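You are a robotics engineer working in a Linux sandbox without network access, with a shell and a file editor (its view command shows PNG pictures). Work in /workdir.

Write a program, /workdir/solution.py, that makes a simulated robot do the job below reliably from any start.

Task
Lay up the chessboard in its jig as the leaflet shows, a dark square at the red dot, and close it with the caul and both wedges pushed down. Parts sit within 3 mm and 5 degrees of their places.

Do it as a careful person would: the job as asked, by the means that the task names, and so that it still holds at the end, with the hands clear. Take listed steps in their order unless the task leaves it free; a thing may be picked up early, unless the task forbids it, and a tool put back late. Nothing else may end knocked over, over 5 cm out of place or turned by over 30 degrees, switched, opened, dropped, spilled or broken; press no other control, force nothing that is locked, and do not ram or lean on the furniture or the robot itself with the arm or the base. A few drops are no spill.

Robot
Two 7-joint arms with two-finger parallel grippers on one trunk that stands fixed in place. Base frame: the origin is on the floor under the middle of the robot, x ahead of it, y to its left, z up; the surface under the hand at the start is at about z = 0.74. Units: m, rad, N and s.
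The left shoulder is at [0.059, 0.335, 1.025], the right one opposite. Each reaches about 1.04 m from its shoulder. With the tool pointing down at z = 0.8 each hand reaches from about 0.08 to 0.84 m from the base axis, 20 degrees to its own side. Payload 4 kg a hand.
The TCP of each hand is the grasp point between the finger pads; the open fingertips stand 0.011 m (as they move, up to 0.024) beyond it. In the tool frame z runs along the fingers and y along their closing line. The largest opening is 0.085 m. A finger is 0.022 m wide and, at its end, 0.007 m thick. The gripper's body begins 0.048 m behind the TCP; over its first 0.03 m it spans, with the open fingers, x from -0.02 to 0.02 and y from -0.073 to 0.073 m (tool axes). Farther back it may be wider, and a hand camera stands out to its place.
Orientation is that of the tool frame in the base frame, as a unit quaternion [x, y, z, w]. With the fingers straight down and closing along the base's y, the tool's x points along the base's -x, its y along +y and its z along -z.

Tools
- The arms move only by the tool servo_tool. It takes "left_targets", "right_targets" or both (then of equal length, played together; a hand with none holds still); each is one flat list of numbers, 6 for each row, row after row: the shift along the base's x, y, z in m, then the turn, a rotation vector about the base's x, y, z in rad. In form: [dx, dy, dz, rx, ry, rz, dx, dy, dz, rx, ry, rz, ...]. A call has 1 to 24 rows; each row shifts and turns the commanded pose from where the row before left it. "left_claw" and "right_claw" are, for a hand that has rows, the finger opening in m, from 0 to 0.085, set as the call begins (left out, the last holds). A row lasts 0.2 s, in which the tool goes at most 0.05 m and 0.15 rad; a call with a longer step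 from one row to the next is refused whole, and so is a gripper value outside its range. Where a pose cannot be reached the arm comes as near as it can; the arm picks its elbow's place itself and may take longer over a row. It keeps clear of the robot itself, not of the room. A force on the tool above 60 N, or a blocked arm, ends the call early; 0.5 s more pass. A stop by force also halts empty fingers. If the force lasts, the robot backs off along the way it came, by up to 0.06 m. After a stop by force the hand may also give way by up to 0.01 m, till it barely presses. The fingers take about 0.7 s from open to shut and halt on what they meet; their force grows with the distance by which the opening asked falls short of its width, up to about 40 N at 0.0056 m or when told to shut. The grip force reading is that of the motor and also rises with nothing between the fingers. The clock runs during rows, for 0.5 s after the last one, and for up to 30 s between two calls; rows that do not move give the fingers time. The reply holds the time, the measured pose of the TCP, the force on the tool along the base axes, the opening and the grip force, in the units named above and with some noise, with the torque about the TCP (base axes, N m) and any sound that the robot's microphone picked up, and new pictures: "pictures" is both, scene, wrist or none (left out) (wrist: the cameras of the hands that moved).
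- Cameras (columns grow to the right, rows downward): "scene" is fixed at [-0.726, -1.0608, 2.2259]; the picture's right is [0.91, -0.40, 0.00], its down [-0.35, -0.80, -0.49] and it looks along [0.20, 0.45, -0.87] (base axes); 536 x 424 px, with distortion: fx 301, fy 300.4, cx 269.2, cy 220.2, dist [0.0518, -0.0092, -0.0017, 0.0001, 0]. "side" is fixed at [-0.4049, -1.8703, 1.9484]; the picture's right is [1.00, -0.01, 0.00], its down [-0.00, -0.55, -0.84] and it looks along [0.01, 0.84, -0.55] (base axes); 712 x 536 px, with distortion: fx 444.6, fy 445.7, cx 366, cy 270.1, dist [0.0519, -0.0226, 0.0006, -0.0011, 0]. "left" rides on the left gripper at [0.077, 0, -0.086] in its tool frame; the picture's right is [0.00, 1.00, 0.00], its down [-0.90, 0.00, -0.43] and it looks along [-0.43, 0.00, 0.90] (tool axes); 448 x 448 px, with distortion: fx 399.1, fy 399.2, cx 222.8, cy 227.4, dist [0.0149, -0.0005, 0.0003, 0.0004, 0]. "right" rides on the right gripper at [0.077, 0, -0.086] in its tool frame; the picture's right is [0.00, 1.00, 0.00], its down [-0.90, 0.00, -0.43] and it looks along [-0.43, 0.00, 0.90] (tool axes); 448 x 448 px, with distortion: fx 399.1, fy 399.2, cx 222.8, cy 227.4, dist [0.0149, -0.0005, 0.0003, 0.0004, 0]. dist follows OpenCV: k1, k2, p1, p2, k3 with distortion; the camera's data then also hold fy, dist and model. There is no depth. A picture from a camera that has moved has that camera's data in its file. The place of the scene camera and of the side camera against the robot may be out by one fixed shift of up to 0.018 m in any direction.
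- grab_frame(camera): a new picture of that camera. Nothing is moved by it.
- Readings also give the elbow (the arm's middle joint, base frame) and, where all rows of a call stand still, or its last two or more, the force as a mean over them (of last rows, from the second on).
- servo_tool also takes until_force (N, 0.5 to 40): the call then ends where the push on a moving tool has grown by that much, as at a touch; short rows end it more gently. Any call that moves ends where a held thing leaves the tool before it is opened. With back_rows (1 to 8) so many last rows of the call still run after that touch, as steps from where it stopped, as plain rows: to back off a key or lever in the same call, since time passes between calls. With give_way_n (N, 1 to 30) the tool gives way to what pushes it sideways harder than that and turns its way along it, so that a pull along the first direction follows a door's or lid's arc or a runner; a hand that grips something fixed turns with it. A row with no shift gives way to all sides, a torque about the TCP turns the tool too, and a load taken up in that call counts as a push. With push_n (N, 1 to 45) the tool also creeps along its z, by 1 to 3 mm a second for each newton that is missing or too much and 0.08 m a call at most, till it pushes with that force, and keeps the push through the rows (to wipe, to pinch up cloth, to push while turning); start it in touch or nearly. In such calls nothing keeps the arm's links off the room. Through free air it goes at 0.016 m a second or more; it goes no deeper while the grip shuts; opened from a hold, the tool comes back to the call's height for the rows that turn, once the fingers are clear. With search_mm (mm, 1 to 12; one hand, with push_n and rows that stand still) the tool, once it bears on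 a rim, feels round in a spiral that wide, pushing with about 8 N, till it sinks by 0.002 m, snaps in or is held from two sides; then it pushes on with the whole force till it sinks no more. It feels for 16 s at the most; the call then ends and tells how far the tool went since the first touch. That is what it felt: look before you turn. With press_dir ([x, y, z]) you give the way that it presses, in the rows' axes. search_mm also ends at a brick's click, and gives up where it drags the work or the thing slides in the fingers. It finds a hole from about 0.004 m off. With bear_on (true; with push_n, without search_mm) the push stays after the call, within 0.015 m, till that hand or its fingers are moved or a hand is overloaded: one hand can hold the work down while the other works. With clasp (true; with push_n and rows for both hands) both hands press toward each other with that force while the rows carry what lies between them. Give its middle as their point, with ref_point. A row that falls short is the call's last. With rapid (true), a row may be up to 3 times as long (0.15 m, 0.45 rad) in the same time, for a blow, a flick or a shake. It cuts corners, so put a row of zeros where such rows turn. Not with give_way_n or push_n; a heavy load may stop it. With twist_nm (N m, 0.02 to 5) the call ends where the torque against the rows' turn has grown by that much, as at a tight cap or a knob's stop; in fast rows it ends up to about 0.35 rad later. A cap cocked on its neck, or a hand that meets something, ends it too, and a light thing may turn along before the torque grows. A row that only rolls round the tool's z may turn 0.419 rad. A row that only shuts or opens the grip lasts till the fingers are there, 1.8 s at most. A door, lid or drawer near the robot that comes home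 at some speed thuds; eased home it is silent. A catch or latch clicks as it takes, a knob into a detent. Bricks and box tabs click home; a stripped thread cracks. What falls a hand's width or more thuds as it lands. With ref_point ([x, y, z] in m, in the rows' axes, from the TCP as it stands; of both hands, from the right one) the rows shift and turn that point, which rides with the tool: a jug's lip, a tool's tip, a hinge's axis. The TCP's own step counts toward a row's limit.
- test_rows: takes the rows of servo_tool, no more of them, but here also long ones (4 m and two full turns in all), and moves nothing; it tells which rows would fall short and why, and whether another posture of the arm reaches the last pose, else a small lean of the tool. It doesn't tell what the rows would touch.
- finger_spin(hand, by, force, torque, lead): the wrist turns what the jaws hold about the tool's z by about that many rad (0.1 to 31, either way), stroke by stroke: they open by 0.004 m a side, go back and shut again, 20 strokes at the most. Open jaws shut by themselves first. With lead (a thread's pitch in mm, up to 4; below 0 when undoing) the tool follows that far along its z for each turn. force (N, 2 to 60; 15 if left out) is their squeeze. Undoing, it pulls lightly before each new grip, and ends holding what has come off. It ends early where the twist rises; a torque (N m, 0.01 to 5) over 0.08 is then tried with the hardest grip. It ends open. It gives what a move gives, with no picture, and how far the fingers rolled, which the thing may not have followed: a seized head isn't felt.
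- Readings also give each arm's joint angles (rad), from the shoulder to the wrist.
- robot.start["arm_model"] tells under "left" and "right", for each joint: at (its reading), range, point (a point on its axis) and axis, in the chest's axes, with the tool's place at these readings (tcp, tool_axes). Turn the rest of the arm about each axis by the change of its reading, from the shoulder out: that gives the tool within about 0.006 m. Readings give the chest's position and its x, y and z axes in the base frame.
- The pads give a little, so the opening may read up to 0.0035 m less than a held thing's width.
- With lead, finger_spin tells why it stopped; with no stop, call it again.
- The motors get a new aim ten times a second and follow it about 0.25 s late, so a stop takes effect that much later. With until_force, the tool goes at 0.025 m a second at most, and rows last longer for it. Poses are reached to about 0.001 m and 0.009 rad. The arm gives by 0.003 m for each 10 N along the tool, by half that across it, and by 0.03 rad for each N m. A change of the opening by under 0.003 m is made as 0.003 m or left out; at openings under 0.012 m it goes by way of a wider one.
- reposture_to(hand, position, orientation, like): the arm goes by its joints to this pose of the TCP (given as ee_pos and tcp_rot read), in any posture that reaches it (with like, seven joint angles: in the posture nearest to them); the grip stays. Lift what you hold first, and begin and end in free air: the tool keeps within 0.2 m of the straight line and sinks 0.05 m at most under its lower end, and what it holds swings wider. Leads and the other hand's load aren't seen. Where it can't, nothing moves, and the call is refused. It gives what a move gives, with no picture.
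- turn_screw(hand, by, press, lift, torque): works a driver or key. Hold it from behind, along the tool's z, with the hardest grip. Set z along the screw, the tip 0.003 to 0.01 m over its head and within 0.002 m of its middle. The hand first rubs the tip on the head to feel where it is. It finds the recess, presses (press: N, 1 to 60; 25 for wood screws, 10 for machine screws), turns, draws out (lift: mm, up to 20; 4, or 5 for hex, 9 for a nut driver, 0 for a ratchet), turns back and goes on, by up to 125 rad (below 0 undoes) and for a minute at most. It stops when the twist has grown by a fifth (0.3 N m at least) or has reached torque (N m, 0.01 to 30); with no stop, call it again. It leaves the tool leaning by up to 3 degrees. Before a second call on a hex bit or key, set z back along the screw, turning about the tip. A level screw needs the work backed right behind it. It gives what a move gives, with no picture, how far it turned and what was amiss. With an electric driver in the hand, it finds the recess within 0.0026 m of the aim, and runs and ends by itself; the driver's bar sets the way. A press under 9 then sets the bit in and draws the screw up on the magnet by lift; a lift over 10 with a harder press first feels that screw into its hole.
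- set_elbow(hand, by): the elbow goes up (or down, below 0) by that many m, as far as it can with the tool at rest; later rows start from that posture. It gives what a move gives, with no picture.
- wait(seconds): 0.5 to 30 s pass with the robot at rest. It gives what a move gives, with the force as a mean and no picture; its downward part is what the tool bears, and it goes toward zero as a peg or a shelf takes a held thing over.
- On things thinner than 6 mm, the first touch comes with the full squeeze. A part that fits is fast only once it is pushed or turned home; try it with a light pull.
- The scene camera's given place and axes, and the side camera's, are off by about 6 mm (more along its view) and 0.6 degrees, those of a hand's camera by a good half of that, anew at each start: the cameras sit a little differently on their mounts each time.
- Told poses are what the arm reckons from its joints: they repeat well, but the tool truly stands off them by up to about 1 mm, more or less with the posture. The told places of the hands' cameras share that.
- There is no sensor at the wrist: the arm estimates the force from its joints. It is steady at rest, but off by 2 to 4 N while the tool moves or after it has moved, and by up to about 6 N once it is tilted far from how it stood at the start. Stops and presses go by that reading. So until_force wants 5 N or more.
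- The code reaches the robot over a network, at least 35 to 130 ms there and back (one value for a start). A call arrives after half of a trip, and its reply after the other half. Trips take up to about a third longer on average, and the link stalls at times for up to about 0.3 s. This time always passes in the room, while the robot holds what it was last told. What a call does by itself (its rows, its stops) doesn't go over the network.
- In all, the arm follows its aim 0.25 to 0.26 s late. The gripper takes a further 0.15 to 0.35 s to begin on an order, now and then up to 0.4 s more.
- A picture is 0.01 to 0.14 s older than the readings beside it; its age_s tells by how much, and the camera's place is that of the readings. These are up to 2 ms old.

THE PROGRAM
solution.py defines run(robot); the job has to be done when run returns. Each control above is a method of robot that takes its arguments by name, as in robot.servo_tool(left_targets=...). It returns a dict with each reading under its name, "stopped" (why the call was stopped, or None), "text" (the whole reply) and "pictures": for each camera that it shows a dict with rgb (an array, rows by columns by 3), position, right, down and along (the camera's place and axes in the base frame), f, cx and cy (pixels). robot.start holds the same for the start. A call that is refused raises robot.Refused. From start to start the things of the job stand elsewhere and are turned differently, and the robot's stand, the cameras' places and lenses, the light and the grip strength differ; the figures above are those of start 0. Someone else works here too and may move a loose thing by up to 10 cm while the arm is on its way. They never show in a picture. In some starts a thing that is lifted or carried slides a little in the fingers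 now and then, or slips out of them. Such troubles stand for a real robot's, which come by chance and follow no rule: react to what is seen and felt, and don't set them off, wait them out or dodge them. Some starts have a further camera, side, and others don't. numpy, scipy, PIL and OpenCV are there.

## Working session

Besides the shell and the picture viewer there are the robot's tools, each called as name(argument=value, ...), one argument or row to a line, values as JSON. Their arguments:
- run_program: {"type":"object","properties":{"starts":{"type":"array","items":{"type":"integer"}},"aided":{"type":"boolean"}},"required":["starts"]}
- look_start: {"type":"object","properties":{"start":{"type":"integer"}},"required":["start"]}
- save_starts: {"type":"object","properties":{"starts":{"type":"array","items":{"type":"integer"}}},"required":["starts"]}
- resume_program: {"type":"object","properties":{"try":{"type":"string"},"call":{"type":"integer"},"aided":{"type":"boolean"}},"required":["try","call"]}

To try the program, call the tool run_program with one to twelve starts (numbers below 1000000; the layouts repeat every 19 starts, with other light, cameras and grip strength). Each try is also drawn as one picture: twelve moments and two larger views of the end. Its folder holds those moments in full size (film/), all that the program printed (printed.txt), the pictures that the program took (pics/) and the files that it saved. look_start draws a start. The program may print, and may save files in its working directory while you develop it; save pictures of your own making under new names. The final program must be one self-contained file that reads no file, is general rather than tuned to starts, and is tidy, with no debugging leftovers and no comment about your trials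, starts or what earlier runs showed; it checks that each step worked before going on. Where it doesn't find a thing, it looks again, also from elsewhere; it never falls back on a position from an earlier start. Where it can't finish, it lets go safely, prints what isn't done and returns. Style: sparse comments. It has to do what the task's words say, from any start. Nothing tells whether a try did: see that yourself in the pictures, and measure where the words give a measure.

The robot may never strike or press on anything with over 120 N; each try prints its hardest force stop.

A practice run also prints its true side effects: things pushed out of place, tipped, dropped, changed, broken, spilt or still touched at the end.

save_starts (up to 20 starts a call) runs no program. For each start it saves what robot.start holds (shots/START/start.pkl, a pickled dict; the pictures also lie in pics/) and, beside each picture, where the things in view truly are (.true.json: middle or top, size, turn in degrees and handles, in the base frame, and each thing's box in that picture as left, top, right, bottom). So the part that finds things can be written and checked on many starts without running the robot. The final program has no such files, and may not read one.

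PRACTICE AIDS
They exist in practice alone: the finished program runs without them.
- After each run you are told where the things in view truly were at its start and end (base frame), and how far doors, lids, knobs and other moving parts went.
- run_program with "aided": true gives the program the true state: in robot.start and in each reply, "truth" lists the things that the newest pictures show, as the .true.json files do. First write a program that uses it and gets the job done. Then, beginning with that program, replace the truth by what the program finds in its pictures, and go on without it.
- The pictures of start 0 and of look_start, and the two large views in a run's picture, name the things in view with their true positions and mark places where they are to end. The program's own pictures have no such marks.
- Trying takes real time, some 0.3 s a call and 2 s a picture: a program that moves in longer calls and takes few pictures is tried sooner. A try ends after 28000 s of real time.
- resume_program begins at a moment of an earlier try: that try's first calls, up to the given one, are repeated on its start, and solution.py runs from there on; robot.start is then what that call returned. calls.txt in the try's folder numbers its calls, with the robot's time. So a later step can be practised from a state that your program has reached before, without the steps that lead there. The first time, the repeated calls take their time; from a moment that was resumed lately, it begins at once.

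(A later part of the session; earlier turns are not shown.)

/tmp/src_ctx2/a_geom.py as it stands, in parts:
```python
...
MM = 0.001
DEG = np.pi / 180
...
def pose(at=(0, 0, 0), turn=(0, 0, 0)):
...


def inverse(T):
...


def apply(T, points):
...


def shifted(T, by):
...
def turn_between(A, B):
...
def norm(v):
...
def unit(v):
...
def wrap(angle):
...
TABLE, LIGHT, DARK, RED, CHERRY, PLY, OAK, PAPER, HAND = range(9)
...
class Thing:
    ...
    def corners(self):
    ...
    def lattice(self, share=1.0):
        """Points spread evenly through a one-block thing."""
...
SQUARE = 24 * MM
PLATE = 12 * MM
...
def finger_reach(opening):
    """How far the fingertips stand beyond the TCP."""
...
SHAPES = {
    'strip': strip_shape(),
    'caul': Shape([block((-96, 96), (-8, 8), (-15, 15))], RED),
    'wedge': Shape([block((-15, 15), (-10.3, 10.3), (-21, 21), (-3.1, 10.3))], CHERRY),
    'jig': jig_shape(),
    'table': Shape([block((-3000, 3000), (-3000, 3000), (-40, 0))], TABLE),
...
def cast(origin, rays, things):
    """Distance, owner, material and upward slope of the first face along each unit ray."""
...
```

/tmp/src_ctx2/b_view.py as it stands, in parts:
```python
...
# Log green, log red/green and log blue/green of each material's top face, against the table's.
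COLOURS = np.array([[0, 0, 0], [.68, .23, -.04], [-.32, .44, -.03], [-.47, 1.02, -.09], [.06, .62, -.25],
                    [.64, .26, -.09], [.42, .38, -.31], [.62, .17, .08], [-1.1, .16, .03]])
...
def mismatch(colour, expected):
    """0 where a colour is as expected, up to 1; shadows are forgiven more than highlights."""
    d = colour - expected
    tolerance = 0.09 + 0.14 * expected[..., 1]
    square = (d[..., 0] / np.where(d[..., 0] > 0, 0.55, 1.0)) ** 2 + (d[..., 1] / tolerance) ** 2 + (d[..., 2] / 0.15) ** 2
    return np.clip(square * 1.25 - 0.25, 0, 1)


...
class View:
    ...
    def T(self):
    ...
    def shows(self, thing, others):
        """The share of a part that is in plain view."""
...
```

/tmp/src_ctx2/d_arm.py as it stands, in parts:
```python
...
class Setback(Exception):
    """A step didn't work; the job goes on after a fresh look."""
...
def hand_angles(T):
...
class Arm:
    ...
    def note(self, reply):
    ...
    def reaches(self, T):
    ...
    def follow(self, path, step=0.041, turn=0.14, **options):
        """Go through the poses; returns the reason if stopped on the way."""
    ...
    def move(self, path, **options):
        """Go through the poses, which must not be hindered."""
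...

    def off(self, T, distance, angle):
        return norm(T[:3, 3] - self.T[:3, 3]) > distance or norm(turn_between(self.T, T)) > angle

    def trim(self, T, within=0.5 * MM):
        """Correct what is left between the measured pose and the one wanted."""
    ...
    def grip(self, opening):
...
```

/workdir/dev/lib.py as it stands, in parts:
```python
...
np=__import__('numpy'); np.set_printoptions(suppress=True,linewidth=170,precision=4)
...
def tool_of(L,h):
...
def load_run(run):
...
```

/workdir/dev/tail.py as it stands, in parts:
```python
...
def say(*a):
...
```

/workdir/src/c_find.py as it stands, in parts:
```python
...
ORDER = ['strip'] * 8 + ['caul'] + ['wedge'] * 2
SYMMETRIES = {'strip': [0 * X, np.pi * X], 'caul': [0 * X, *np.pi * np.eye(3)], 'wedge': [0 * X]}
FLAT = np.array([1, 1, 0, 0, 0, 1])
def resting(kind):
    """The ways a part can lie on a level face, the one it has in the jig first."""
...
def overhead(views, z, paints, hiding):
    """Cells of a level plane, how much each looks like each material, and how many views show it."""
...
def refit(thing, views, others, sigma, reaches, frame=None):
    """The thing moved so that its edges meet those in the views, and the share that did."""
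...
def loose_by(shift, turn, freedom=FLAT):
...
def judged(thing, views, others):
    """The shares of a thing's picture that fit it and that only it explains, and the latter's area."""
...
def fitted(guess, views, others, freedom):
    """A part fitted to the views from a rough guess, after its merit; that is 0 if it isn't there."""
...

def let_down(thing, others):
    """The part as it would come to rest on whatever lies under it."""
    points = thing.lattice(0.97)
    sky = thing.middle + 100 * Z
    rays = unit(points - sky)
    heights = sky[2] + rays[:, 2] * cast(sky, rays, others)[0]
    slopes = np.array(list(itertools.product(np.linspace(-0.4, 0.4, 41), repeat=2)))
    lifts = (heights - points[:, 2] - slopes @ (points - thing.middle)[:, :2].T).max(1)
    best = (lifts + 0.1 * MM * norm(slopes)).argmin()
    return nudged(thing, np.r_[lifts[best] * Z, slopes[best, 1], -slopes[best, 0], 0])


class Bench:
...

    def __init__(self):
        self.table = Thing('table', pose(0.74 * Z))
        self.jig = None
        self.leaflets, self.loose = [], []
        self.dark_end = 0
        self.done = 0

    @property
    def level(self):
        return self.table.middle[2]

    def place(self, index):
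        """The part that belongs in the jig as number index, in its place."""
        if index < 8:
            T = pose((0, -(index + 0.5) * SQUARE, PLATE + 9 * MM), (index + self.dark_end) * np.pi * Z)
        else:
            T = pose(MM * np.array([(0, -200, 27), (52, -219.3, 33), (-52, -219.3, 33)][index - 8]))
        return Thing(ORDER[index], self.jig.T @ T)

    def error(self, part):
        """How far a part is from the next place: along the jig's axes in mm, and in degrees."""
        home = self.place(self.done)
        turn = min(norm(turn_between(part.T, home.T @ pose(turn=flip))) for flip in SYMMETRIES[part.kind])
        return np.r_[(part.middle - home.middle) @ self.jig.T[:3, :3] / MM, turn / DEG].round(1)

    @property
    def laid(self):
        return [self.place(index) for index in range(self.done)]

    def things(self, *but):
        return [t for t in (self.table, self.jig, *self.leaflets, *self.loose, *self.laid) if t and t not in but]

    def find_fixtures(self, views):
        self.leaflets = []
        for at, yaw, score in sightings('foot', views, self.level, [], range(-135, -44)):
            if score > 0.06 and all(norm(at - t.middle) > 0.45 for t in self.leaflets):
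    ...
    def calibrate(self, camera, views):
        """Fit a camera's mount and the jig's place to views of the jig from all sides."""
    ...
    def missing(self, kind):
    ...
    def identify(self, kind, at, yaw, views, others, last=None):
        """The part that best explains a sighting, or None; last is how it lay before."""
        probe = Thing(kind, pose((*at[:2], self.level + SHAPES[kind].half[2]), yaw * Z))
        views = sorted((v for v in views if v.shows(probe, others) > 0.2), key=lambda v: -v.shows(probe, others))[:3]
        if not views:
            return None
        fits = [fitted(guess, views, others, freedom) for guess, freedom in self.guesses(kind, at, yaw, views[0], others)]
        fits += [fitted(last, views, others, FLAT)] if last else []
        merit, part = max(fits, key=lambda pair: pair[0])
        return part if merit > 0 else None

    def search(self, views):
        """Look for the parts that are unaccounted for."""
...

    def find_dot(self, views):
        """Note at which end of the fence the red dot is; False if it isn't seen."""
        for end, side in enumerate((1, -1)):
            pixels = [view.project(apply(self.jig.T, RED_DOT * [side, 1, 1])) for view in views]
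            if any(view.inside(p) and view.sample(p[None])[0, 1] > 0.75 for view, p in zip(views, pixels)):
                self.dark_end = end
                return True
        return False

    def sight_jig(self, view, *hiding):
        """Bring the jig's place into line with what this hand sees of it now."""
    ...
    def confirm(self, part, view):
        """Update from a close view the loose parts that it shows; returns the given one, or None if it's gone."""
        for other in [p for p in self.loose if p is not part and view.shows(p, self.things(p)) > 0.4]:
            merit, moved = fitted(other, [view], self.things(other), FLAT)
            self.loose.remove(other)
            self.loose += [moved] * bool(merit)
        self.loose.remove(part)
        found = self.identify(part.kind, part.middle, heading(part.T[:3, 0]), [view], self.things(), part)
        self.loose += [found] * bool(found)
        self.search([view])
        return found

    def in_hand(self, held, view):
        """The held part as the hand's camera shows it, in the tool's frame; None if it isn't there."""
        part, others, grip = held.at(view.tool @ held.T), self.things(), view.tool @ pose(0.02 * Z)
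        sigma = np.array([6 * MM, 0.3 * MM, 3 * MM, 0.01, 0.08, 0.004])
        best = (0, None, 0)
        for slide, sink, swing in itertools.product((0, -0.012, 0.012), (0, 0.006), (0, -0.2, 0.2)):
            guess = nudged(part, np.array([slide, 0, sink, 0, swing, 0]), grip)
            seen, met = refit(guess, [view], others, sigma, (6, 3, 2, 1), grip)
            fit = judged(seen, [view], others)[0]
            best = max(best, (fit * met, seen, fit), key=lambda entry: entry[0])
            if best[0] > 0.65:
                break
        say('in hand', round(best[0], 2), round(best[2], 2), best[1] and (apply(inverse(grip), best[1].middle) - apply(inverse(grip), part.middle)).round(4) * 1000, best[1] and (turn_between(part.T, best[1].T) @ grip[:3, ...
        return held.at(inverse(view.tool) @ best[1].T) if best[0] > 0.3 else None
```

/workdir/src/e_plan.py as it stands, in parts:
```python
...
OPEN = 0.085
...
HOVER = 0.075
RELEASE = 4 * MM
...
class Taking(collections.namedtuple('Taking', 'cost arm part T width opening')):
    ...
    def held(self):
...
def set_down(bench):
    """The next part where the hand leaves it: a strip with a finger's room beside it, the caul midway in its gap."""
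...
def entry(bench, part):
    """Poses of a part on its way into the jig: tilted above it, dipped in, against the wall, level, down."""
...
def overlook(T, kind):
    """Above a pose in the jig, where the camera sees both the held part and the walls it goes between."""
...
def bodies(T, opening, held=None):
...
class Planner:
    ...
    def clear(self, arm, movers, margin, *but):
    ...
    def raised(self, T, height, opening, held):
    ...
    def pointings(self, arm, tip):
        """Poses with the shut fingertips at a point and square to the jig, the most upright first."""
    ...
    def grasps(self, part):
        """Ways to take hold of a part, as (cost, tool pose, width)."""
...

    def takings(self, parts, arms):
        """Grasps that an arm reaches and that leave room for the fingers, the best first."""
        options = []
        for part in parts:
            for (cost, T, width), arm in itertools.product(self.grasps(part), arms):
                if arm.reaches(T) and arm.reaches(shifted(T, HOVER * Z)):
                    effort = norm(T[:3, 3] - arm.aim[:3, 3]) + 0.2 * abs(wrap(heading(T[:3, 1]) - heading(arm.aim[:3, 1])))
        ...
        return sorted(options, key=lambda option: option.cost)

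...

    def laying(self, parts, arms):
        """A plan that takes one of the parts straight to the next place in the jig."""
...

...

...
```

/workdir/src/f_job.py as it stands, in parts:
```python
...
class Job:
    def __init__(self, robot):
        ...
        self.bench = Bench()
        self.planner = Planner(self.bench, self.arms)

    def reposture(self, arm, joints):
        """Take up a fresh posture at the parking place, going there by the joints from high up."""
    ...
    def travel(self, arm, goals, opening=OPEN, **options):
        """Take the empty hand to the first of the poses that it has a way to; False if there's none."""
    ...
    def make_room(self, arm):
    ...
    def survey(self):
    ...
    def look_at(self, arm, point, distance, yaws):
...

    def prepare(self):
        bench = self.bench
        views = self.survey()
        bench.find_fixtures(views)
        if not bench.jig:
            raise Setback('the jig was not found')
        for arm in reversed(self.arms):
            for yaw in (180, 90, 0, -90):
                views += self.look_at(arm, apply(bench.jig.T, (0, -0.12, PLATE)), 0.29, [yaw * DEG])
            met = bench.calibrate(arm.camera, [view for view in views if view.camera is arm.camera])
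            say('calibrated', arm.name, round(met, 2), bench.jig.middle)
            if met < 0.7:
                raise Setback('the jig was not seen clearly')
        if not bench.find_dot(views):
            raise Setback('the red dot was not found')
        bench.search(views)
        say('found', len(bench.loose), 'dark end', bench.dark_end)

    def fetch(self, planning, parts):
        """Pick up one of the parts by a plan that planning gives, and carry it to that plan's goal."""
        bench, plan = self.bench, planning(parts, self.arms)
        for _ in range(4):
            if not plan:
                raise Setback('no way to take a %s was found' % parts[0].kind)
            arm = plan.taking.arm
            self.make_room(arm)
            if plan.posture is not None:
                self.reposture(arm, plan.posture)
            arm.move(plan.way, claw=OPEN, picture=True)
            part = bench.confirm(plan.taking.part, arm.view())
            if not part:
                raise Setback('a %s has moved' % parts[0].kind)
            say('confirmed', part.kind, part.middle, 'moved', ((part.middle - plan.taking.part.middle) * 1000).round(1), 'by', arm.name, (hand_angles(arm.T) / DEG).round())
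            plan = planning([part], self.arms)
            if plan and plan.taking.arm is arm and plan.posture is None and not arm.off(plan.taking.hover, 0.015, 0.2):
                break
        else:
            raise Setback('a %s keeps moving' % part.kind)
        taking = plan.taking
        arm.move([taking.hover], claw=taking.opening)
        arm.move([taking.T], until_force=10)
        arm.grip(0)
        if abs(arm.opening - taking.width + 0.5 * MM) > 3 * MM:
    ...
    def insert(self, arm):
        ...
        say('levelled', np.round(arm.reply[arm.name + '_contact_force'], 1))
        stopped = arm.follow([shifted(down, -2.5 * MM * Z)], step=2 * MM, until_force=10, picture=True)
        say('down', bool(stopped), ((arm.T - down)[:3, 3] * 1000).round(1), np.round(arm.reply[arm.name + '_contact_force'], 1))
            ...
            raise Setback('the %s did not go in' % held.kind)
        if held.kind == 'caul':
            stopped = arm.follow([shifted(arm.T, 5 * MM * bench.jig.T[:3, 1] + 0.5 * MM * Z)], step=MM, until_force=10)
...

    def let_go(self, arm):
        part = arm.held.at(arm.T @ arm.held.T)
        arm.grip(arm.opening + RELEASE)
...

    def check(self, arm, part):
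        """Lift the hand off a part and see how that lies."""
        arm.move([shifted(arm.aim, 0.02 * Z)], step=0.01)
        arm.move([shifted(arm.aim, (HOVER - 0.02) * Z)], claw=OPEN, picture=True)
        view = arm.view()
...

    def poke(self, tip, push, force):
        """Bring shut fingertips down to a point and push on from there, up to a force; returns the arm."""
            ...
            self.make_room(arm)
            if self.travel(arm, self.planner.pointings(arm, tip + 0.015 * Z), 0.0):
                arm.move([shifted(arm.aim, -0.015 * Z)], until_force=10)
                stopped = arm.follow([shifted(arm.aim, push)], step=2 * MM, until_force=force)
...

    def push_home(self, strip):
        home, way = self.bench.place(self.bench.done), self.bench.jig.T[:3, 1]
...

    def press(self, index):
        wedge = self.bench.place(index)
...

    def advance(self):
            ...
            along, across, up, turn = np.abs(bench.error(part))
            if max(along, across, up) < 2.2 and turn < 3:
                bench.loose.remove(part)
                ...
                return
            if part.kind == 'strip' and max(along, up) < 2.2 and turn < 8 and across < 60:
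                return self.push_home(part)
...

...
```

```bash
cd /workdir; cat > /tmp/t.py <<'E'
exec(open('/workdir/dev/lib.py').read())
log=load_run('011')
for i in range(210,226):
    n,kw,r=log[i]
    print(i,np.array(r['left_ee_pos']),np.array(r['left_contact_force']),r['left_width'],[{k:v for k,v in t.items() if k not in('box','name')} for t in r.get('truth',[]) if 'caul' in t['name']])
print(log[221][2]['text'])
E
python /tmp/t.py
```

```text
210 [0.6723 0.4255 0.8611] [1.1 0.3 0. ] 0.0847 [{'centre': [0.648, 0.428, 0.755], 'size': [0.016, 0.192, 0.03], 'yaw': -89.0, 'tilt': 0, 'foot_top_z': [0.74, 0.77]}]
211 [0.6714 0.4258 0.8613] [ 0.6 -0.6  0.3] 0.0303 [{'centre': [0.648, 0.428, 0.755], 'size': [0.016, 0.192, 0.03], 'yaw': -89.0, 'tilt': 0, 'foot_top_z': [0.74, 0.77]}]
212 [0.6709 0.4256 0.7856] [ 0.8 -0.9  0.9] 0.0303 [{'centre': [0.648, 0.428, 0.755], 'size': [0.016, 0.192, 0.03], 'yaw': -89.0, 'tilt': 0, 'foot_top_z': [0.74, 0.77]}]
213 [0.671  0.4254 0.7869] [ 0.  -0.4  1.3] 0.0163 [{'centre': [0.648, 0.426, 0.755], 'size': [0.016, 0.192, 0.03], 'yaw': -89.0, 'tilt': 5, 'foot_top_z': [0.74, 0.771]}]
214 [ 0.5638 -0.0338  0.8475] [ 0.8  0.  -1.1] 0.0163 [{'centre': [0.585, -0.024, 0.816], 'size': [0.016, 0.192, 0.03], 'yaw': 118.0, 'tilt': 5, 'foot_top_z': [0.8, 0.832]}]
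215 [ 0.5435 -0.1173  0.8489] [ 0.4 -1.3  0.5] 0.0163 [{'centre': [0.567, -0.118, 0.818], 'size': [0.016, 0.192, 0.03], 'yaw': 90.0, 'tilt': 5, 'foot_top_z': [0.802, 0.834]}]
216 [ 0.5811 -0.1161  0.8324] [-0.4 -0.4 -1.3] 0.0163 [{'centre': [0.607, -0.117, 0.803], 'size': [0.016, 0.192, 0.03], 'yaw': 90.0, 'tilt': 6, 'foot_top_z': [0.78, 0.825]}]
217 [ 0.5811 -0.1143  0.8308] [-1.1  1.3  0.1] 0.0163 [{'centre': [0.606, -0.116, 0.801], 'size': [0.016, 0.192, 0.03], 'yaw': 90.0, 'tilt': 6, 'foot_top_z': [0.779, 0.824]}]
218 [ 0.5811 -0.1139  0.8113] [-0.5 -0.2 -0.2] 0.0163 [{'centre': [0.606, -0.115, 0.782], 'size': [0.016, 0.192, 0.03], 'yaw': 90.0, 'tilt': 6, 'foot_top_z': [0.759, 0.804]}]
219 [ 0.5777 -0.1141  0.8115] [ 0.9 -0.4 -0.7] 0.0163 [{'centre': [0.603, -0.115, 0.782], 'size': [0.016, 0.192, 0.03], 'yaw': 90.0, 'tilt': 6, 'foot_top_z': [0.759, 0.805]}]
220 [ 0.5806 -0.1139  0.8068] [ 2.3 -0.2  0.3] 0.0163 [{'centre': [0.604, -0.115, 0.775], 'size': [0.016, 0.192, 0.03], 'yaw': 90.0, 'tilt': 4, 'foot_top_z': [0.759, 0.792]}]
221 [ 0.5811 -0.1148  0.7996] [ 1.7 -1.2  0.9] 0.0163 [{'centre': [0.604, -0.116, 0.768], 'size': [0.016, 0.192, 0.03], 'yaw': 90.0, 'tilt': 4, 'foot_top_z': [0.752, 0.784]}]
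222 [ 0.581  -0.1109  0.8004] [ 0.3 -2.9  0.7] 0.0163 [{'centre': [0.604, -0.112, 0.769], 'size': [0.016, 0.192, 0.03], 'yaw': 90.0, 'tilt': 4, 'foot_top_z': [0.753, 0.785]}]
223 [ 0.581  -0.1094  0.8   ] [-0.1 -1.8 -0.1] 0.0201 [{'centre': [0.604, -0.113, 0.768], 'size': [0.016, 0.192, 0.03], 'yaw': 90.0, 'tilt': 6, 'foot_top_z': [0.752, 0.783]}]
224 [ 0.581  -0.11    0.8208] [ 0.1 -0.8  0.9] 0.0201 [{'centre': [0.604, -0.115, 0.767], 'size': [0.016, 0.192, 0.03], 'yaw': 90.0, 'tilt': 0, 'foot_top_z': [0.752, 0.782]}]
225 [ 0.5808 -0.1095  0.8752] [-0.1  0.   0. ] 0.0853 [{'centre': [0.604, -0.115, 0.767], 'size': [0.016, 0.192, 0.03], 'yaw': 90.0, 'tilt': 0, 'foot_top_z': [0.752, 0.782]}]
time_s: 507.7
left_ee_pos: [0.5811, -0.1148, 0.7996]
left_tcp_rot: [-0.001, 1.0, -0.001, 0.003]
left_contact_force: [1.7, -1.2, 0.9]
left_ft_torque: [0.23, 0.17, 0.11]
left_width: 0.0163
left_finger_force: 39.7
left_joint angles: [0.476, 1.272, -0.908, 0.705, 0.873, 1.408, 2.121]
left_elbow: [0.4201, 0.1529, 1.153]
right_ee_pos: [0.4794, -0.4595, 1.09]
right_tcp_rot: [0.982, 0.001, 0.19, 0.003]
right_contact_force: [-1.5, -0.5, -1.5]
right_ft_torque: [0.2, -0.31, 0.28]
right_width: 0.0853
right_finger_force: 0.0
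right_joint angles: [-1.065, 0.094, -0.723, 1.716, -0.077, 0.993, 0.387]
right_elbow: [0.0711, -0.3639, 1.4439]
left joints allow a turn about the tool's z of: [0.873, -5.585]
chest position: [-0.0001, -0.0001, 1.0248]
chest axes: [[1.0, 0.0, 0.0], [0.0, 1.0, 0.0], [0.0, 0.0, 1.0]]
```

```bash
cd /workdir; python - <<'E'
import re
def sub(f,a,b):
    s=open(f).read(); assert s.count(a)==1,(f,a,s.count(a)); open(f,'w').write(s.replace(a,b))
sub('src/b_view.py','[-.47, 1.02, -.09]','[-.55, 1.1, -.13]')
sub('src/b_view.py','''    tolerance = 0.09 + 0.14 * expected[..., 1]
    square = (d[..., 0] / np.where(d[..., 0] > 0, 0.55, 1.0)) ** 2 + (d[..., 1] / tolerance) ** 2 + (d[..., 2] / 0.15) ** 2
''','''    hue = (d[..., 1] / (0.09 + 0.14 * expected[..., 1])) ** 2 + (d[..., 2] / 0.15) ** 2
    square = (d[..., 0] / np.where(d[..., 0] > 0, 0.55, 1.0)) ** 2 + hue / np.where(expected[..., 1] > 0.9, 3, 1)
''')
sub('src/c_find.py','np.array([6 * MM, 0.3 * MM, 3 * MM, 0.01, 0.08, 0.004])','np.array([6 * MM, MM, 1.5 * MM, 0.02, 0.08, 0.004])')
sub('src/f_job.py','''        arm.move([taking.T], until_force=10)
''','''        for T in (shifted(taking.T, 0.02 * Z), taking.T):
            arm.move([T], until_force=10)
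            arm.trim(T)
''')
s=open('src/f_job.py').read()
a=s.index("        if held.kind == 'caul':"); b=s.index("\n    def let_go")
s=s[:a]+s[b:]
s=s.replace("shifted(down, -2.5 * MM * Z)], step=2 * MM, until_force=10, picture=True)","shifted(down, -5 * MM * Z)], step=2 * MM, until_force=7)")
a=s.index("    def push_home"); b=s.index("    def press")
s=s[:a]+'''    def push_home(self, part):
        home, way = self.bench.place(self.bench.done), self.bench.jig.T[:3, 1]
        gap = (home.middle - part.middle) @ way
        tip = home.middle - (home.shape.half[2] - 7 * MM) * Z - (gap + home.shape.half[1] + 0.02) * way
        arm = self.poke(tip, (gap + 0.014) * way, 8)
        part.T = home.T
        self.check(arm, part)

'''+s[b:]
s=s.replace("self.planner.pointings(arm, tip + 0.015 * Z), 0.0)","self.planner.pointings(arm, tip + 0.03 * Z), 0.0)").replace("shifted(arm.aim, -0.015 * Z)","shifted(arm.aim, -0.03 * Z)")
s=s.replace("if max(along, across, up) < 2.2 and turn < 3:","if max(along, up) < 2.2 and across < (1.2 if part.kind == 'caul' else 2.2) and turn < 3:")
s=s.replace("if part.kind == 'strip' and max(along","if part.kind != 'wedge' and max(along")
s=s.replace("arm.move([shifted(arm.aim, 0.02 * Z)], step=0.01)","arm.move([shifted(arm.aim, 0.03 * Z)], step=0.01)").replace("(HOVER - 0.02)","(HOVER - 0.03)")
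open('src/f_job.py','w').write(s)
E
python dev/build.py dev
```

```text
1237 lines
```

run_program(
  starts=[0],
  aided=true,
)

```text
start 0: the program ran to its end; ended at 162 s after 56 calls; force stops 0; side effects: cb strip5 is still touched; picture: runs/012_start0/film.png
truly, at the start (base frame, m): checkered strip middle [0.503, 0.142, 0.749], turned -80.0 degrees; checkered strip middle [0.535, 0.218, 0.749], turned -85.0 degrees; checkered strip middle [0.606, 0.27, 0.749], turned 90.0 degrees; checkered strip middle [0.594, 0.348, 0.749], turned 77.0 degrees; checkered strip middle [0.539, -0.201, 0.749], turned 87.0 degrees; checkered strip middle [0.69, -0.255, 0.749], turned 95.0 degrees; checkered strip middle [0.601, -0.316, 0.749], turned -95.0 degrees; checkered strip middle [0.682, -0.387, 0.749], turned -102.0 degrees; red caul middle [0.648, 0.428, 0.755], turned -89.0 degrees; cherry wedge middle [0.461, -0.381, 0.761], turned 56.0 degrees; cherry wedge middle [0.581, -0.467, 0.761], turned -117.0 degrees; leaflet middle [0.874, 0.053, 0.873], turned -78.0 degrees
truly, at the end (base frame, m): checkered strip middle [0.503, 0.142, 0.749], turned -80.0 degrees; checkered strip middle [0.535, 0.218, 0.749], turned -85.0 degrees; checkered strip middle [0.606, 0.27, 0.749], turned 90.0 degrees; checkered strip middle [0.594, 0.348, 0.749], turned 77.0 degrees; checkered strip middle [0.539, -0.201, 0.749], turned 87.0 degrees; checkered strip middle [0.626, -0.277, 0.749], turned 95.0 degrees; checkered strip middle [0.605, 0.076, 0.761], turned -90.0 degrees; checkered strip middle [0.682, -0.387, 0.749], turned -102.0 degrees; red caul middle [0.648, 0.428, 0.755], turned -89.0 degrees; cherry wedge middle [0.461, -0.381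, 0.761], turned 56.0 degrees; cherry wedge middle [0.581, -0.467, 0.761], turned -117.0 degrees; leaflet middle [0.874, 0.053, 0.873], turned -78.0 degrees; pointed oak bar middle [0.545, 0.549, 0.749], turned 1.0 degrees; pointed oak bar middle [0.545, 0.596, 0.749], turned 5.0 degrees; pointed oak bar middle [0.545, 0.643, 0.749], turned -2.0 degrees; pointed oak bar middle [0.66, 0.549, 0.749], turned 3.0 degrees
[15] calibrated right 0.96 [0.605  0.0868 0.74  ]
[21] calibrated left 0.95 [0.6046 0.0874 0.74  ]
[21] found 11 dark end 0
[23] confirmed strip [ 0.6007 -0.3176  0.749 ] moved [-0.3 -0.4 -0. ] by right [175.  -0.  -0.]
[32] in hand 0.91 0.93 [0.6 1.1 1.1] [ 0.  -0.2 -0. ]
[32] jig [ 0.5 -0.9  0.1  0.4] 0.9
[38] against False [1.3 0.  0.6] [-0.5 -1.3 -0.1]
[39] levelled [ 0.2 -1.   1.2]
[40] down True [-0.   0.3 -0. ] [-2.  -1.3  2.6]
[43] lies [ -0.9 -16.9  -0.2   0.4]
[46] poked False [ 0.1 25.8  0.1] [-2.4 -7.4  2.1]
[49] lies [-0.8 -0.  -0.3  0.6]
[50] confirmed strip [ 0.6897 -0.2567  0.749 ] moved [ 0.6  0.3 -0. ] by right [-175.    0.    0.]
Traceback (most recent call last):
  File "solution.py", line 1233, in run
    _run(SPY)
    ~~~~^^^^^
  File "solution.py", line 1192, in run
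    Job(robot).run()
    ~~~~~~~~~~~~~~^^
  File "solution.py", line 1184, in run
    self.advance()
    ~~~~~~~~~~~~^^
  File "solution.py", line 1176, in advance
    arm = self.fetch(self.planner.laying, parts)
  File "solution.py", line 1085, in fetch
    arm.move([T], until_force=10)
    ~~~~~~~~^^^^^^^^^^^^^^^^^^^^^
  File "solution.py", line 792, in move
    raise Setback(stopped)
<run_path>.Setback: stopped in row 2 (right hand): the force on the tool changed by as much as was asked; the commanded pose now lies on the row's line, as far along as the tool got

cpu 26 s, calls 57
```

```bash
cd /workdir; cat > dev/tr.py <<'E'
exec(open('/workdir/dev/lib.py').read())
# tr.py run first last : readings and moving things
log=load_run(sys.argv[1]); a,b=int(sys.argv[2]),int(sys.argv[3]); prev=None
key=lambda t:(t['name'],tuple(t['centre']),t['yaw'],t.get('tilt'))
for i in range(a,min(b+1,len(log))):
    n,kw,r=log[i]; h='left' if 'left_targets' in kw or kw.get('hand')=='left' else 'right'
    now={key(t) for t in r.get('truth',[])}
    new=[(k[0].split()[-1],)+k[1:] for k in now-prev] if prev is not None else []
    if r['pictures'] and len(new)>2: new=['..']
    prev=now
    if h+'_ee_pos' in r:
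        print(i,r['time_s'],h[0],np.array(r[h+'_ee_pos']),(hand_angles(tool_of(r,h))/DEG).round(1),'F',np.array(r[h+'_contact_force']),'w',r[h+'_width'],'P'*bool(r['pictures']),(r['stopped'] or '')[:70],*new)
E
python dev/tr.py 012 48 57
```

```text
48 147.1 r [0.605  0.0493 0.8141] [179.8  -0.1   0.5] F [ 0.4 -0.7 -1. ] w 0.0  
49 148.2 r [0.6055 0.049  0.8589] [179.8  -0.1   0.7] F [-2.1 -1.2 -0.6] w 0.0853 P 
50 152.6 r [ 0.6893 -0.2571  0.8474] [-175.3    0.     0.1] F [-1.1 -0.7  0.5] w 0.0853 P 
51 154.9 r [ 0.6901 -0.2573  0.8477] [-175.3   -0.1    0.1] F [-0.6 -0.3  0.5] w 0.0384  
52 157.8 r [ 0.6895 -0.2567  0.7921] [-175.3    0.     0.1] F [-0.9 -0.8  2.1] w 0.0384   ('strip', (0.625, -0.277, 0.749), 95.0, 0)
53 158.8 r [ 0.6901 -0.2568  0.7939] [-175.3   -0.1    0.1] F [-0.9 -0.7  1.1] w 0.0384  
54 159.7 r [ 0.6901 -0.2565  0.7931] [-175.6    0.2   -0.1] F [-1.2 -0.9 -1. ] w 0.0384  
55 160.7 r [ 0.69   -0.2567  0.7928] [-175.6    0.2   -0.1] F [-1.2 -1.  -0.9] w 0.0384  
56 162.2 r [ 0.6899 -0.2569  0.7804] [-175.8    0.     0.2] F [-2.  -0.6  2.1] w 0.0384  stopped in row 2 (right hand): the force on the tool changed by as muc ('strip', (0.626, -0.277, 0.749), 95.0, 0)
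```

```bash
cd /workdir; python - <<'E'
s=open('src/f_job.py').read()
s=s[:s.index('    def prepare(self):')]
s+='''    def prepare(self):
        """Find the jig, fit both cameras to it and find the parts."""
        bench = self.bench
        views = self.survey()
        bench.find_fixtures(views)
        if not bench.jig:
            raise Setback('the jig was not found')
        for arm in reversed(self.arms):
            for yaw in (180, 90, 0, -90):
                views += self.look_at(arm, bench.centre, 0.29, [yaw * DEG])
            met = bench.calibrate(arm.camera, [view for view in views if view.camera is arm.camera])
            say('calibrated', arm.name, round(met, 2), bench.jig.middle)
            if met < 0.7:
                raise Setback('the jig was not seen clearly')
        if not bench.find_dot(views):
            raise Setback('the red dot was not found')
        bench.search(views)
        bench.map_clutter(views)
        self.ready = True
        say('found', len(bench.loose), 'dark end', bench.dark_end)

    def fetch(self, planning, plan):
        """Pick up the plan's part, planning anew from a close look, and carry it to the goal."""
        bench, kind = self.bench, plan.taking.part.kind
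        for _ in range(3):
            arm = plan.taking.arm
            self.make_room(arm)
            if plan.posture is not None:
                self.reposture(arm, plan.posture)
            arm.move(plan.way, claw=OPEN, picture=True)
            part = bench.confirm(plan.taking.part, arm.view())
            say('confirmed', kind, part and ((part.middle - plan.taking.part.middle) * 1000).round(1), 'by', arm.name, (hand_angles(arm.T) / DEG).round())
            plan = part and planning([part])
            if not plan:
                raise Setback('the %s is not as it was' % kind)
            if plan.taking.arm is arm and plan.posture is None and not arm.off(plan.taking.hover, 0.015, 0.2):
                break
        else:
            raise Setback('the hand did not settle over the %s' % kind)
        taking = plan.taking
        arm.move([taking.hover], claw=taking.opening)
        arm.move([shifted(taking.T, 0.025 * Z)], until_force=10, picture=True)
        if not bench.stays(part, arm.view()):
            raise Setback('the %s has moved' % kind)
        arm.move([taking.T], until_force=10)
        arm.trim(taking.T)
        arm.grip(0)
        if abs(arm.opening - taking.width) > 3.5 * MM:
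            raise Setback('the grip missed the %s' % kind)
        bench.loose.remove(part)
        arm.held = taking.held
        self.carry(arm, [plan.goal])
        return arm

    def carry(self, arm, goals):
        for goal in goals:
            route = self.planner.route(arm, arm.aim, arm.joints, goal, arm.opening, arm.held)
            if route:
                return arm.move(route[0], picture=True)
        raise Setback('no way to carry the %s was found' % arm.held.kind)

    def insert(self, arm):
        """Put the held part between its walls: one end first, against its wall, then the other."""
        bench, above = self.bench, arm.aim
        for _ in range(3):
            view = arm.view()
            held = bench.in_hand(arm.held, view)
            if not held:
                raise Setback('the %s is not seen in the hand' % arm.held.kind)
            arm.held = held
            bench.sight_jig(view, arm.load)
            tilted, dipped, against, level, down = [T @ inverse(held.T) for T in entry(bench, arm.load)]
            if not self.planner.fits(arm, down, arm.opening):
                raise Setback('the %s has slid in the hand' % held.kind)
            arm.move([tilted])
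            arm.trim(tilted)
            if not arm.feel([dipped], 8):
                arm.feel([against], 8, step=MM)
                say('against', ((arm.T - against)[:3, 3] * 1000).round(1), np.round(arm.reply[arm.name + '_contact_force'], 1))
                arm.move([shifted(level, (arm.aim - against)[:3, 3])], turn=0.03)
                arm.feel([shifted(down, -5 * MM * Z)], 7, step=2 * MM)
                say('down', ((arm.T - down)[:3, 3] * 1000).round(1), np.round(arm.reply[arm.name + '_contact_force'], 1))
                if (arm.T - down)[2, 3] < (8 if held.kind == 'wedge' else 3) * MM:
                    return
            say('NOT IN')
            arm.move([shifted(arm.aim, 0.035 * Z), above], picture=True)
        raise Setback('the %s does not go in' % held.kind)

    def lower(self, arm):
        """Lower the held part until it bears on what is below."""
        arm.feel([shifted(arm.aim, (self.bench.level - 8 * MM - arm.load.corners[..., 2].min()) * Z)], 7)

    def let_go(self, arm):
        part = arm.load
        arm.held = None
        self.bench.loose.append(part)
        arm.grip(arm.opening + RELEASE)
        return self.check(arm, part)

    def check(self, arm, part):
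        """Lift the hand off a part; returns the part as it is then seen."""
        arm.move([shifted(arm.aim, 0.03 * Z)], step=0.01)
        arm.move([shifted(arm.aim, (HOVER - 0.03) * Z)], claw=OPEN, picture=True)
        seen = self.bench.confirm(part, arm.view())
        if not seen:
            raise Setback('the %s is not where it was left' % part.kind)
        say('lies', self.bench.error(seen))
        return seen

    def poke(self, tip, push, force):
        """Bring shut fingertips down to a point and push on from there, up to a force; returns the arm."""
        for arm in sorted(self.arms, key=lambda arm: norm(arm.aim[:3, 3] - tip)):
            self.make_room(arm)
            if self.travel(arm, self.planner.pointings(arm, tip + 0.03 * Z), 0.0):
                arm.move([shifted(arm.aim, -0.03 * Z)], until_force=10)
                stopped = arm.feel([shifted(arm.aim, push)], force, step=2 * MM)
                say('poked', stopped, ((apply(arm.T, finger_reach(0) * Z) - tip) * 1000).round(1), np.round(arm.reply[arm.name + '_contact_force'], 1))
                arm.move([shifted(arm.aim, -5 * MM * unit(push))])
                return arm
        raise Setback('the jig is out of reach')

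    def drive_home(self, part):
        """Push a strip or the caul toward the fence, or a wedge down."""
        home, way = self.bench.place(self.bench.done), self.bench.jig.T[:3, 1]
        half, gap = home.shape.half, (home.middle - part.middle) @ way
        if part.kind == 'wedge':
            arm = self.poke(part.middle + (half[2] + 6 * MM) * Z, -0.03 * Z, 25)
        else:
            arm = self.poke(home.middle - (half[2] - 7 * MM) * Z - (gap + half[1] + 0.02) * way, (gap + 0.014) * way, 8)
        part.T = part.T @ pose((home.middle - part.middle) @ part.T[:3, :3])
        return self.check(arm, part)

    def put_aside(self, parts):
        plan = self.planner.staging(parts)
        if not plan:
            raise Setback('no way to take the %s was found' % parts[0].kind)
        say('STAGING', plan.taking.part.kind, plan.taking.part.middle, plan.goal[:3, 3])
        arm = self.fetch(self.planner.staging, plan)
        self.lower(arm)
        self.let_go(arm)

    def advance(self):
        """Take the next step toward having one more part in its place."""
        bench, kind = self.bench, ORDER[self.bench.done]
        parts = [part for part in bench.loose if part.kind == kind]
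        if not parts:
            raise Setback('no %s was found' % kind)
        part = next(filter(bench.entered, parts), None)
        if not part:
            astray = list(filter(bench.over_jig, bench.loose))
            plan = len(astray) < 2 and self.planner.laying([p for p in astray or parts if p.kind == kind])
            if not plan:
                return self.put_aside(astray or parts)
            arm = self.fetch(self.planner.laying, plan)
            self.insert(arm)
            part = self.let_go(arm)
        if bench.entered(part):
            part = self.drive_home(part)
        if not bench.at_home(part):
            raise Setback('the %s is not in its place' % kind)
        bench.loose.remove(part)
        bench.done += 1

    def free(self, arm):
        """Set down what a hand holds and draw the hand up."""
        arm.halt()
        if arm.held and arm.opening > 8 * MM:
            try:
                arm.move([self.planner.raised(arm.aim, 0.055, arm.opening, arm.held)], picture=True)
                arm.held = self.bench.in_hand(arm.held, arm.view()) or arm.held
                self.carry(arm, itertools.islice(self.planner.spots(arm, arm.held, arm.opening), 12))
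            except Setback:
                arm.halt()
        if arm.held and arm.opening > 8 * MM:
            self.lower(arm)
            self.bench.loose.append(arm.load)
        arm.held = None
        if 8 * MM < arm.opening < OPEN - RELEASE:
            arm.grip(arm.opening + RELEASE)
        arm.follow([self.planner.raised(arm.aim, 0.075, arm.opening, None)], step=0.02)

    def recover(self):
        """Free the hands and look until every part is accounted for: near the trouble first, then all over."""
        bench = self.bench
        for arm in self.arms:
            self.free(arm)
        if self.ready:
            arm = min(self.arms, key=lambda arm: arm.aim[2, 3])
            point = np.r_[arm.aim[:2, 3], bench.level]
            bench.take_stock(self.look_at(arm, point, 0.33, hand_angles(arm.aim)[0] + np.arange(4) * np.pi / 2))
            if any(map(bench.missing, ORDER)):
                bench.take_stock(self.survey() + self.inspect())
            say('stock', bench.done, [(p.kind[0], (p.middle * 1000).round().astype(int).tolist()) for p in bench.loose])

    def inspect(self):
        arm = min(self.arms, key=lambda arm: norm(arm.aim[:3, 3] - self.bench.centre))
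        yaws = sorted(np.arange(4) * np.pi / 2, key=lambda yaw: abs(wrap(yaw - hand_angles(arm.aim)[0])))
        return [view for yaw in yaws[:2] for view in self.look_at(arm, self.bench.centre, 0.29, [yaw])]

    def run(self):
        bench, trouble, setbacks = self.bench, None, 0
        for _ in range(60):
            try:
                if trouble:
                    self.recover()
                    trouble = None
                if not self.ready:
                    self.prepare()
                if bench.done < len(ORDER):
                    self.advance()
                if bench.done == len(ORDER):
                    bench.take_stock(self.inspect())
                if bench.done == len(ORDER):
                    break
            except (Setback, self.robot.Refused) as error:
                say('SETBACK', error)
                trouble, setbacks = error, setbacks + 1
                if setbacks > 5:
                    break
        for arm in self.arms:
            self.free(arm)
            self.travel(arm, [arm.park])
        if bench.done < len(ORDER):
            print('Not done: %s; still to lay: %s.' % (trouble, ', '.join(ORDER[bench.done:])))


def run(robot):
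    Job(robot).run()
'''
s=s.replace("        self.planner = Planner(self.bench, self.arms)\n","        self.planner = Planner(self.bench, self.arms)\n        self.ready = False\n")
open('src/f_job.py','w').write(s)

def sub(f,a,b):
    s=open(f).read(); assert s.count(a)==1,(f,a,s.count(a)); open(f,'w').write(s.replace(a,b))
sub('src/d_arm.py','''    def off(self, T, distance, angle):''','''    def feel(self, path, force, **options):
        """Go through the poses until the hand meets a force; returns whether it did."""
        stopped = self.follow(path, until_force=force, **options)
        if stopped and 'as much as was asked' not in stopped:
            raise Setback(stopped)
        return bool(stopped)

    def halt(self):
        self.note(self.robot.wait(seconds=0.5))

    @property
    def load(self):
        return self.held.at(self.T @ self.held.T)

    def off(self, T, distance, angle):''')

s=open('src/e_plan.py').read()
a=s.index('    def laying(self')
s=s[:a]+'''    def fits(self, arm, T, width, *but):
        """Whether the hand can stand at a pose and open there."""
        return T[2, 2] < -0.55 and arm.reaches(T) and self.clear(arm, bodies(T, width + RELEASE), 0.5 * MM, *but)

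    def laying(self, parts):
        """A plan that takes one of the parts straight to the next place in the jig."""
        spot = set_down(self.bench)

        def targets(taking):
            for flip in SYMMETRIES[spot.kind]:
                T = spot.T @ pose(turn=flip) @ inverse(taking.held.T)
                if taking.arm.reaches(overlook(T, spot.kind)) and self.fits(taking.arm, T, taking.width, taking.part):
                    yield overlook(T, spot.kind)

        return self.plan(self.takings(parts), targets)

    def spots(self, arm, held, width, *but):
        """Tool poses above free places on the table where a held part can be set down, upright if it can be."""
        for rest, flip in itertools.product(resting(held.kind), SYMMETRIES[held.kind]):
            T = rest @ pose(turn=flip) @ inverse(held.T)
            if T[2, 2] < -0.55:
                for spot in self.bench.free_places(held.kind, arm.side):
                    down, above = spot @ T, shifted(spot @ T, 0.04 * Z)
                    if arm.reaches(above) and self.fits(arm, down, width, *but):
                        yield above

    def staging(self, parts):
        """A plan that takes one of the parts to a free place on the table."""
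        return self.plan(self.takings(parts), lambda taking: self.spots(taking.arm, taking.held, taking.width, taking.part))
'''
s=s.replace("def takings(self, parts, arms):","def takings(self, parts):").replace("itertools.product(self.grasps(part), arms)","itertools.product(self.grasps(part), self.arms)")
open('src/e_plan.py','w').write(s)

sub('src/c_find.py','''    def error(self, part):
        """How far a part is from the next place: along the jig's axes in mm, and in degrees."""
        home = self.place(self.done)
        turn = min(norm(turn_between(part.T, home.T @ pose(turn=flip))) for flip in SYMMETRIES[part.kind])
        return np.r_[(part.middle - home.middle) @ self.jig.T[:3, :3] / MM, turn / DEG].round(1)
''','''    @property
    def centre(self):
        return apply(self.jig.T, (0, -5 * SQUARE, PLATE))

    def error(self, part):
        """How far a part is from the next place: along the jig's axes in mm, and in degrees."""
        home = self.place(self.done)
        turn = min(norm(turn_between(part.T, home.T @ pose(turn=flip))) for flip in SYMMETRIES[part.kind])
        return np.r_[(part.middle - home.middle) @ self.jig.T[:3, :3] / MM, turn / DEG].round(1)

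    def at_home(self, part):
        return (np.abs(self.error(part)) < (2.5, 2.5, 2.5, 4)).all()

    def entered(self, part):
        """Whether a part is between its walls the right way round, so that a push takes it to the next place."""
        return (np.abs(self.error(part)) < ((3, 4, 12, 10) if part.kind == 'wedge' else (3, 200, 3, 8))).all() and self.over_jig(part)

    def over_jig(self, part):
        local = apply(inverse(self.jig.T), part.lattice())
        return ((np.abs(local[:, :2] - (0, -0.118)) < (0.11, 0.13)).all(1) & (local[:, 2] > PLATE)).any()
''')
sub('src/c_find.py','''    def find_dot(self, views):''','''    def update(self, parts, views):
        """Refit those of the parts that the views show, and forget the ones that have gone."""
        for part in parts:
            showing = best_views(part, views, self.things(part), 0.4)
            if showing:
                merit, moved = fitted(part, showing, self.things(part), FLAT)
                self.loose.remove(part)
                self.loose += [moved] * bool(merit)

    def take_stock(self, views):
        """Check the laid parts, the loose ones too, and look for the missing."""
        laid, self.done = self.laid, 0
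        self.loose += laid
        for part in laid:
            showing = best_views(part, views, self.things(part), 0.4)
            seen, met = refit(part, showing, self.things(part), loose_by(2 * MM, 0.02), (4, 2)) if showing else (part, 1)
            say('review', self.error(seen), round(met, 2), showing and round(judged(seen, showing, self.things(part))[0], 2))
            if showing and not (met > 0.5 and judged(seen, showing, self.things(part))[0] > 0.55 and self.at_home(seen)):
                break
            self.loose.remove(part)
            self.done += 1
        self.update(list(self.loose), views)
        self.search(views)

    def map_clutter(self, views):
        """Note where the table isn't seen to be bare, apart from the places of the parts."""
        cells, likeness, _ = overhead(views, self.level, [TABLE], self.things(self.table))
        sky = self.centre + 100 * Z
        parts = cast(sky, unit(cells - sky).reshape(-1, 3), self.loose)[1].reshape(cells.shape[:2]) >= 0
        clutter = np.uint8((likeness[..., 0] <= 0) & ~cv2.dilate(np.uint8(parts), np.ones((7, 7))).astype(bool))
        clutter = cv2.morphologyEx(clutter, cv2.MORPH_OPEN, np.ones((3, 3)))
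        self.clutter = cells[::2, ::2][clutter[::2, ::2] > 0]

    def free_places(self, kind, side):
        """Frames on the table with room around a part, the nearest to an arm's side of the jig first."""
        half = np.maximum(SHAPES[kind].half[:2], 0.021) + 0.025
        taken = np.concatenate([self.clutter, *(part.lattice() for part in self.loose)])
        best = self.centre[:2] + (-0.1, 0.2 * side)
        grid = np.array(list(itertools.product(np.arange(0.36, 0.75, 0.03), np.arange(-0.54, 0.55, 0.03))))
        for at in sorted(grid, key=lambda at: norm(at - best))[:200]:
            near = taken[norm(taken[:, :2] - at) < norm(half), :2] - at
            for quarter in (0, 2, 1, 3):
                if not (np.abs(near) < np.roll(half, quarter)).all(1).any():
                    yield pose((*at, self.level), quarter * np.pi / 2 * Z)

    def find_dot(self, views):''')
sub('src/c_find.py','''        for other in [p for p in self.loose if p is not part and view.shows(p, self.things(p)) > 0.4]:
            merit, moved = fitted(other, [view], self.things(other), FLAT)
            self.loose.remove(other)
            self.loose += [moved] * bool(merit)
''','''        self.update([other for other in self.loose if other is not part], [view])
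''')
sub('src/c_find.py','''    def in_hand(self, held, view):''','''    def stays(self, part, view):
        """Whether a part is still where it was."""
        seen, met = refit(part, [view], self.things(part), loose_by(2 * MM, 0.02), (4, 2))
        say('stays', round(met, 2), round(judged(seen, [view], self.things(part))[0], 2), ((seen.middle - part.middle) * 1000).round(1))
        return met > 0.5 and judged(seen, [view], self.things(part))[0] > 0.5 and norm(seen.middle - part.middle) < 2.5 * MM

    def in_hand(self, held, view):''')
sub('src/c_find.py','''        views = sorted((v for v in views if v.shows(probe, others) > 0.2), key=lambda v: -v.shows(probe, others))[:3]
''','''        views = best_views(probe, views, others, 0.2)
''')
sub('src/c_find.py','''def let_down(thing, others):''','''def best_views(thing, views, others, least):
    shares = [(view.shows(thing, others), view) for view in views]
    return [view for share, view in sorted(shares, key=lambda pair: -pair[0])[:3] if share > least]


def let_down(thing, others):''')
sub('src/c_find.py',"        self.jig = None\n","        self.jig = self.clutter = None\n")
E
python dev/build.py dev
```

```text
1415 lines
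```

run_program(
  starts=[0],
  aided=true,
)

```text
start 0: the program ran to its end; ended at 749 s after 356 calls; force stops 0; side effects: none; picture: runs/013_start0/film.png
truly, at the start (base frame, m): checkered strip middle [0.503, 0.142, 0.749], turned -80.0 degrees; checkered strip middle [0.535, 0.218, 0.749], turned -85.0 degrees; checkered strip middle [0.606, 0.27, 0.749], turned 90.0 degrees; checkered strip middle [0.594, 0.348, 0.749], turned 77.0 degrees; checkered strip middle [0.539, -0.201, 0.749], turned 87.0 degrees; checkered strip middle [0.69, -0.255, 0.749], turned 95.0 degrees; checkered strip middle [0.601, -0.316, 0.749], turned -95.0 degrees; checkered strip middle [0.682, -0.387, 0.749], turned -102.0 degrees; red caul middle [0.648, 0.428, 0.755], turned -89.0 degrees; cherry wedge middle [0.461, -0.381, 0.761], turned 56.0 degrees; cherry wedge middle [0.581, -0.467, 0.761], turned -117.0 degrees; leaflet middle [0.874, 0.053, 0.873], turned -78.0 degrees
truly, at the end (base frame, m): checkered strip middle [0.604, 0.004, 0.761], turned 90.0 degrees; checkered strip middle [0.605, -0.02, 0.761], turned -90.0 degrees; checkered strip middle [0.605, -0.068, 0.761], turned -90.0 degrees; checkered strip middle [0.604, 0.028, 0.761], turned -90.0 degrees; checkered strip middle [0.605, -0.092, 0.761], turned 90.0 degrees; checkered strip middle [0.605, 0.052, 0.761], turned 90.0 degrees; checkered strip middle [0.605, 0.076, 0.761], turned -90.0 degrees; checkered strip middle [0.605, -0.044, 0.761], turned 90.0 degrees; red caul middle [0.605, -0.115, 0.767], turned 90.0 degrees; cherry wedge middle [0.461, -0.381, 0.761], turned 56.0 degrees; cherry wedge middle [0.581, -0.467, 0.761], turned -117.0 degrees; pointed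 oak bar middle [0.545, 0.549, 0.749], turned 1.0 degrees; pointed oak bar middle [0.545, 0.596, 0.749], turned 5.0 degrees; pointed oak bar middle [0.545, 0.643, 0.749], turned -2.0 degrees; pointed oak bar middle [0.66, 0.549, 0.749], turned 3.0 degrees; pointed oak bar middle [0.66, 0.596, 0.749], turned -5.0 degrees
  0.1] 0.97 0.87
[213] review [-0.4  0.7 -0.   0. ] 0.98 0.95
[213] review [0. 0. 0. 0.] 1 []
[213] review [0. 0. 0. 0.] 1 []
[213] stock 4 [('w', [580, -468, 761]), ('s', [682, -389, 749]), ('w', [461, -382, 761]), ('s', [539, -202, 749]), ('c', [649, 427, 755]), ('s', [606, 269, 749]), ('s', [510, 180, 749])]
[214] confirmed strip [0.3 0.1 0.2] by left [-180.   -0.   -0.]
[216] stays 1.0 0.94 [-0.1  0.2 -0. ]
[222] in hand 0.92 0.93 [-0.   0.9  0.2] [ 0.   0.  -0.3]
[222] jig [ 0.1  0.4 -0.1 -0.5] 0.89
[228] against [ 1.1  0.1 -0.2] [ 2.3 -0.9 -0.3]
[230] down [-0.2 -1.  -0.9] [1.2 0.1 0.5]
[233] lies [ -0.7 -17.9  -0.4   0.2]
[236] poked True [ 0.1 26.7  1.3] [-0.6 -3.2  0.3]
[239] lies [-0.2 -0.1  0.4  0.2]
[241] confirmed strip [-0.  -0.2 -0. ] by right [168.   0.  -0.]
[243] stays 1.0 0.96 [-0.1  0.2 -0. ]
[250] in hand 0.89 0.93 [ 0.2 -0.7  0.1] [ 0.1 -0.1 -0. ]
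[250] jig [ 0.1 -0.1 -0.5  0.1] 0.9
[255] against [ 0.8 -0.5  1. ] [ 2.7  0.8 -0.3]
[257] down [-0.2 -0.1 -0.3] [ 0.6 -0.8  3.1]
[260] lies [ -0.5 -17.3  -0.3   0.1]
[263] poked False [ 0.6 26.3 -0.2] [-2.2 -8.8  3.1]
[266] lies [ 0.4 -0.9  0.1  0.4]
[269] confirmed strip [ 0.2  0.1 -0. ] by left [179.  -0.  -0.]
[271] stays 1.0 0.94 [ 0.   0.1 -0. ]
[278] in hand 0.92 0.93 [ 0.6 -0.8  1.2] [-0.6 -0.2 -0.1]
[278] jig [-0.   0.6 -0.2 -0.1] 0.93
[284] against [ 1.  -0.4  0.3] [ 1.6 -1.6 -0.6]
[286] down [-0.6 -0.8  0. ] [ 1.  -0.5  0.8]
[289] lies [ -0.8 -18.2   0.    0.2]
[292] poked False [-0.2 27.1  1.6] [ 1.2 -6.4  0.2]
[295] lies [-1.  -0.   0.8  1.3]
[298] confirmed strip [-0.7 -0.2  0. ] by right [177.   0.  -0.]
[300] stays 1.0 0.97 [ 0.1  0.  -0. ]
[304] in hand 0.89 0.94 [0.4 1.  0.6] [-0.1 -0.2 -0. ]
[304] jig [ 0.1 -0.6  0.4 -1.2] 0.89
[310] against [ 0.9 -0.3  0.6] [2.1 1.1 0.9]
[312] down [-0.  -0.9 -0.5] [ 0.7 -0.6  8.9]
[315] lies [ -0.5 -17.9  -0.1   0.2]
[318] poked False [-0.2 27.   0.8] [-2.6 -7.5  3.7]
[321] lies [-0.1 -0.1  0.3  1. ]
[323] confirmed caul [-1.4 -0.6 -0. ] by left [-179.    0.   -0.]
[325] stays 0.99 0.88 [ 0.3  0.  -0. ]
[332] in hand 0.86 0.86 [ 0.9 -0.9  1.7] [-0.  -0.2  0.2]
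[332] jig [-0.1  0.4 -0.1  0.7] 0.88
[338] against [ 0.7 -0.5  0.8] [ 2.  -0.1  0. ]
[340] down [-0.1 -0.8 -1.6] [-0.9  0.   5.4]
[343] lies [-0.8 -3.4 -1.6  0.2]
[346] poked False [-0.6 12.4  2.7] [-0.5 -6.2  0.1]
[349] lies [-1.  -3.2 -0.   0.1]
[349] SETBACK the caul is not in its place
Not done: the caul is not in its place; still to lay: caul, wedge, wedge.
cpu 63 s, calls 357
```

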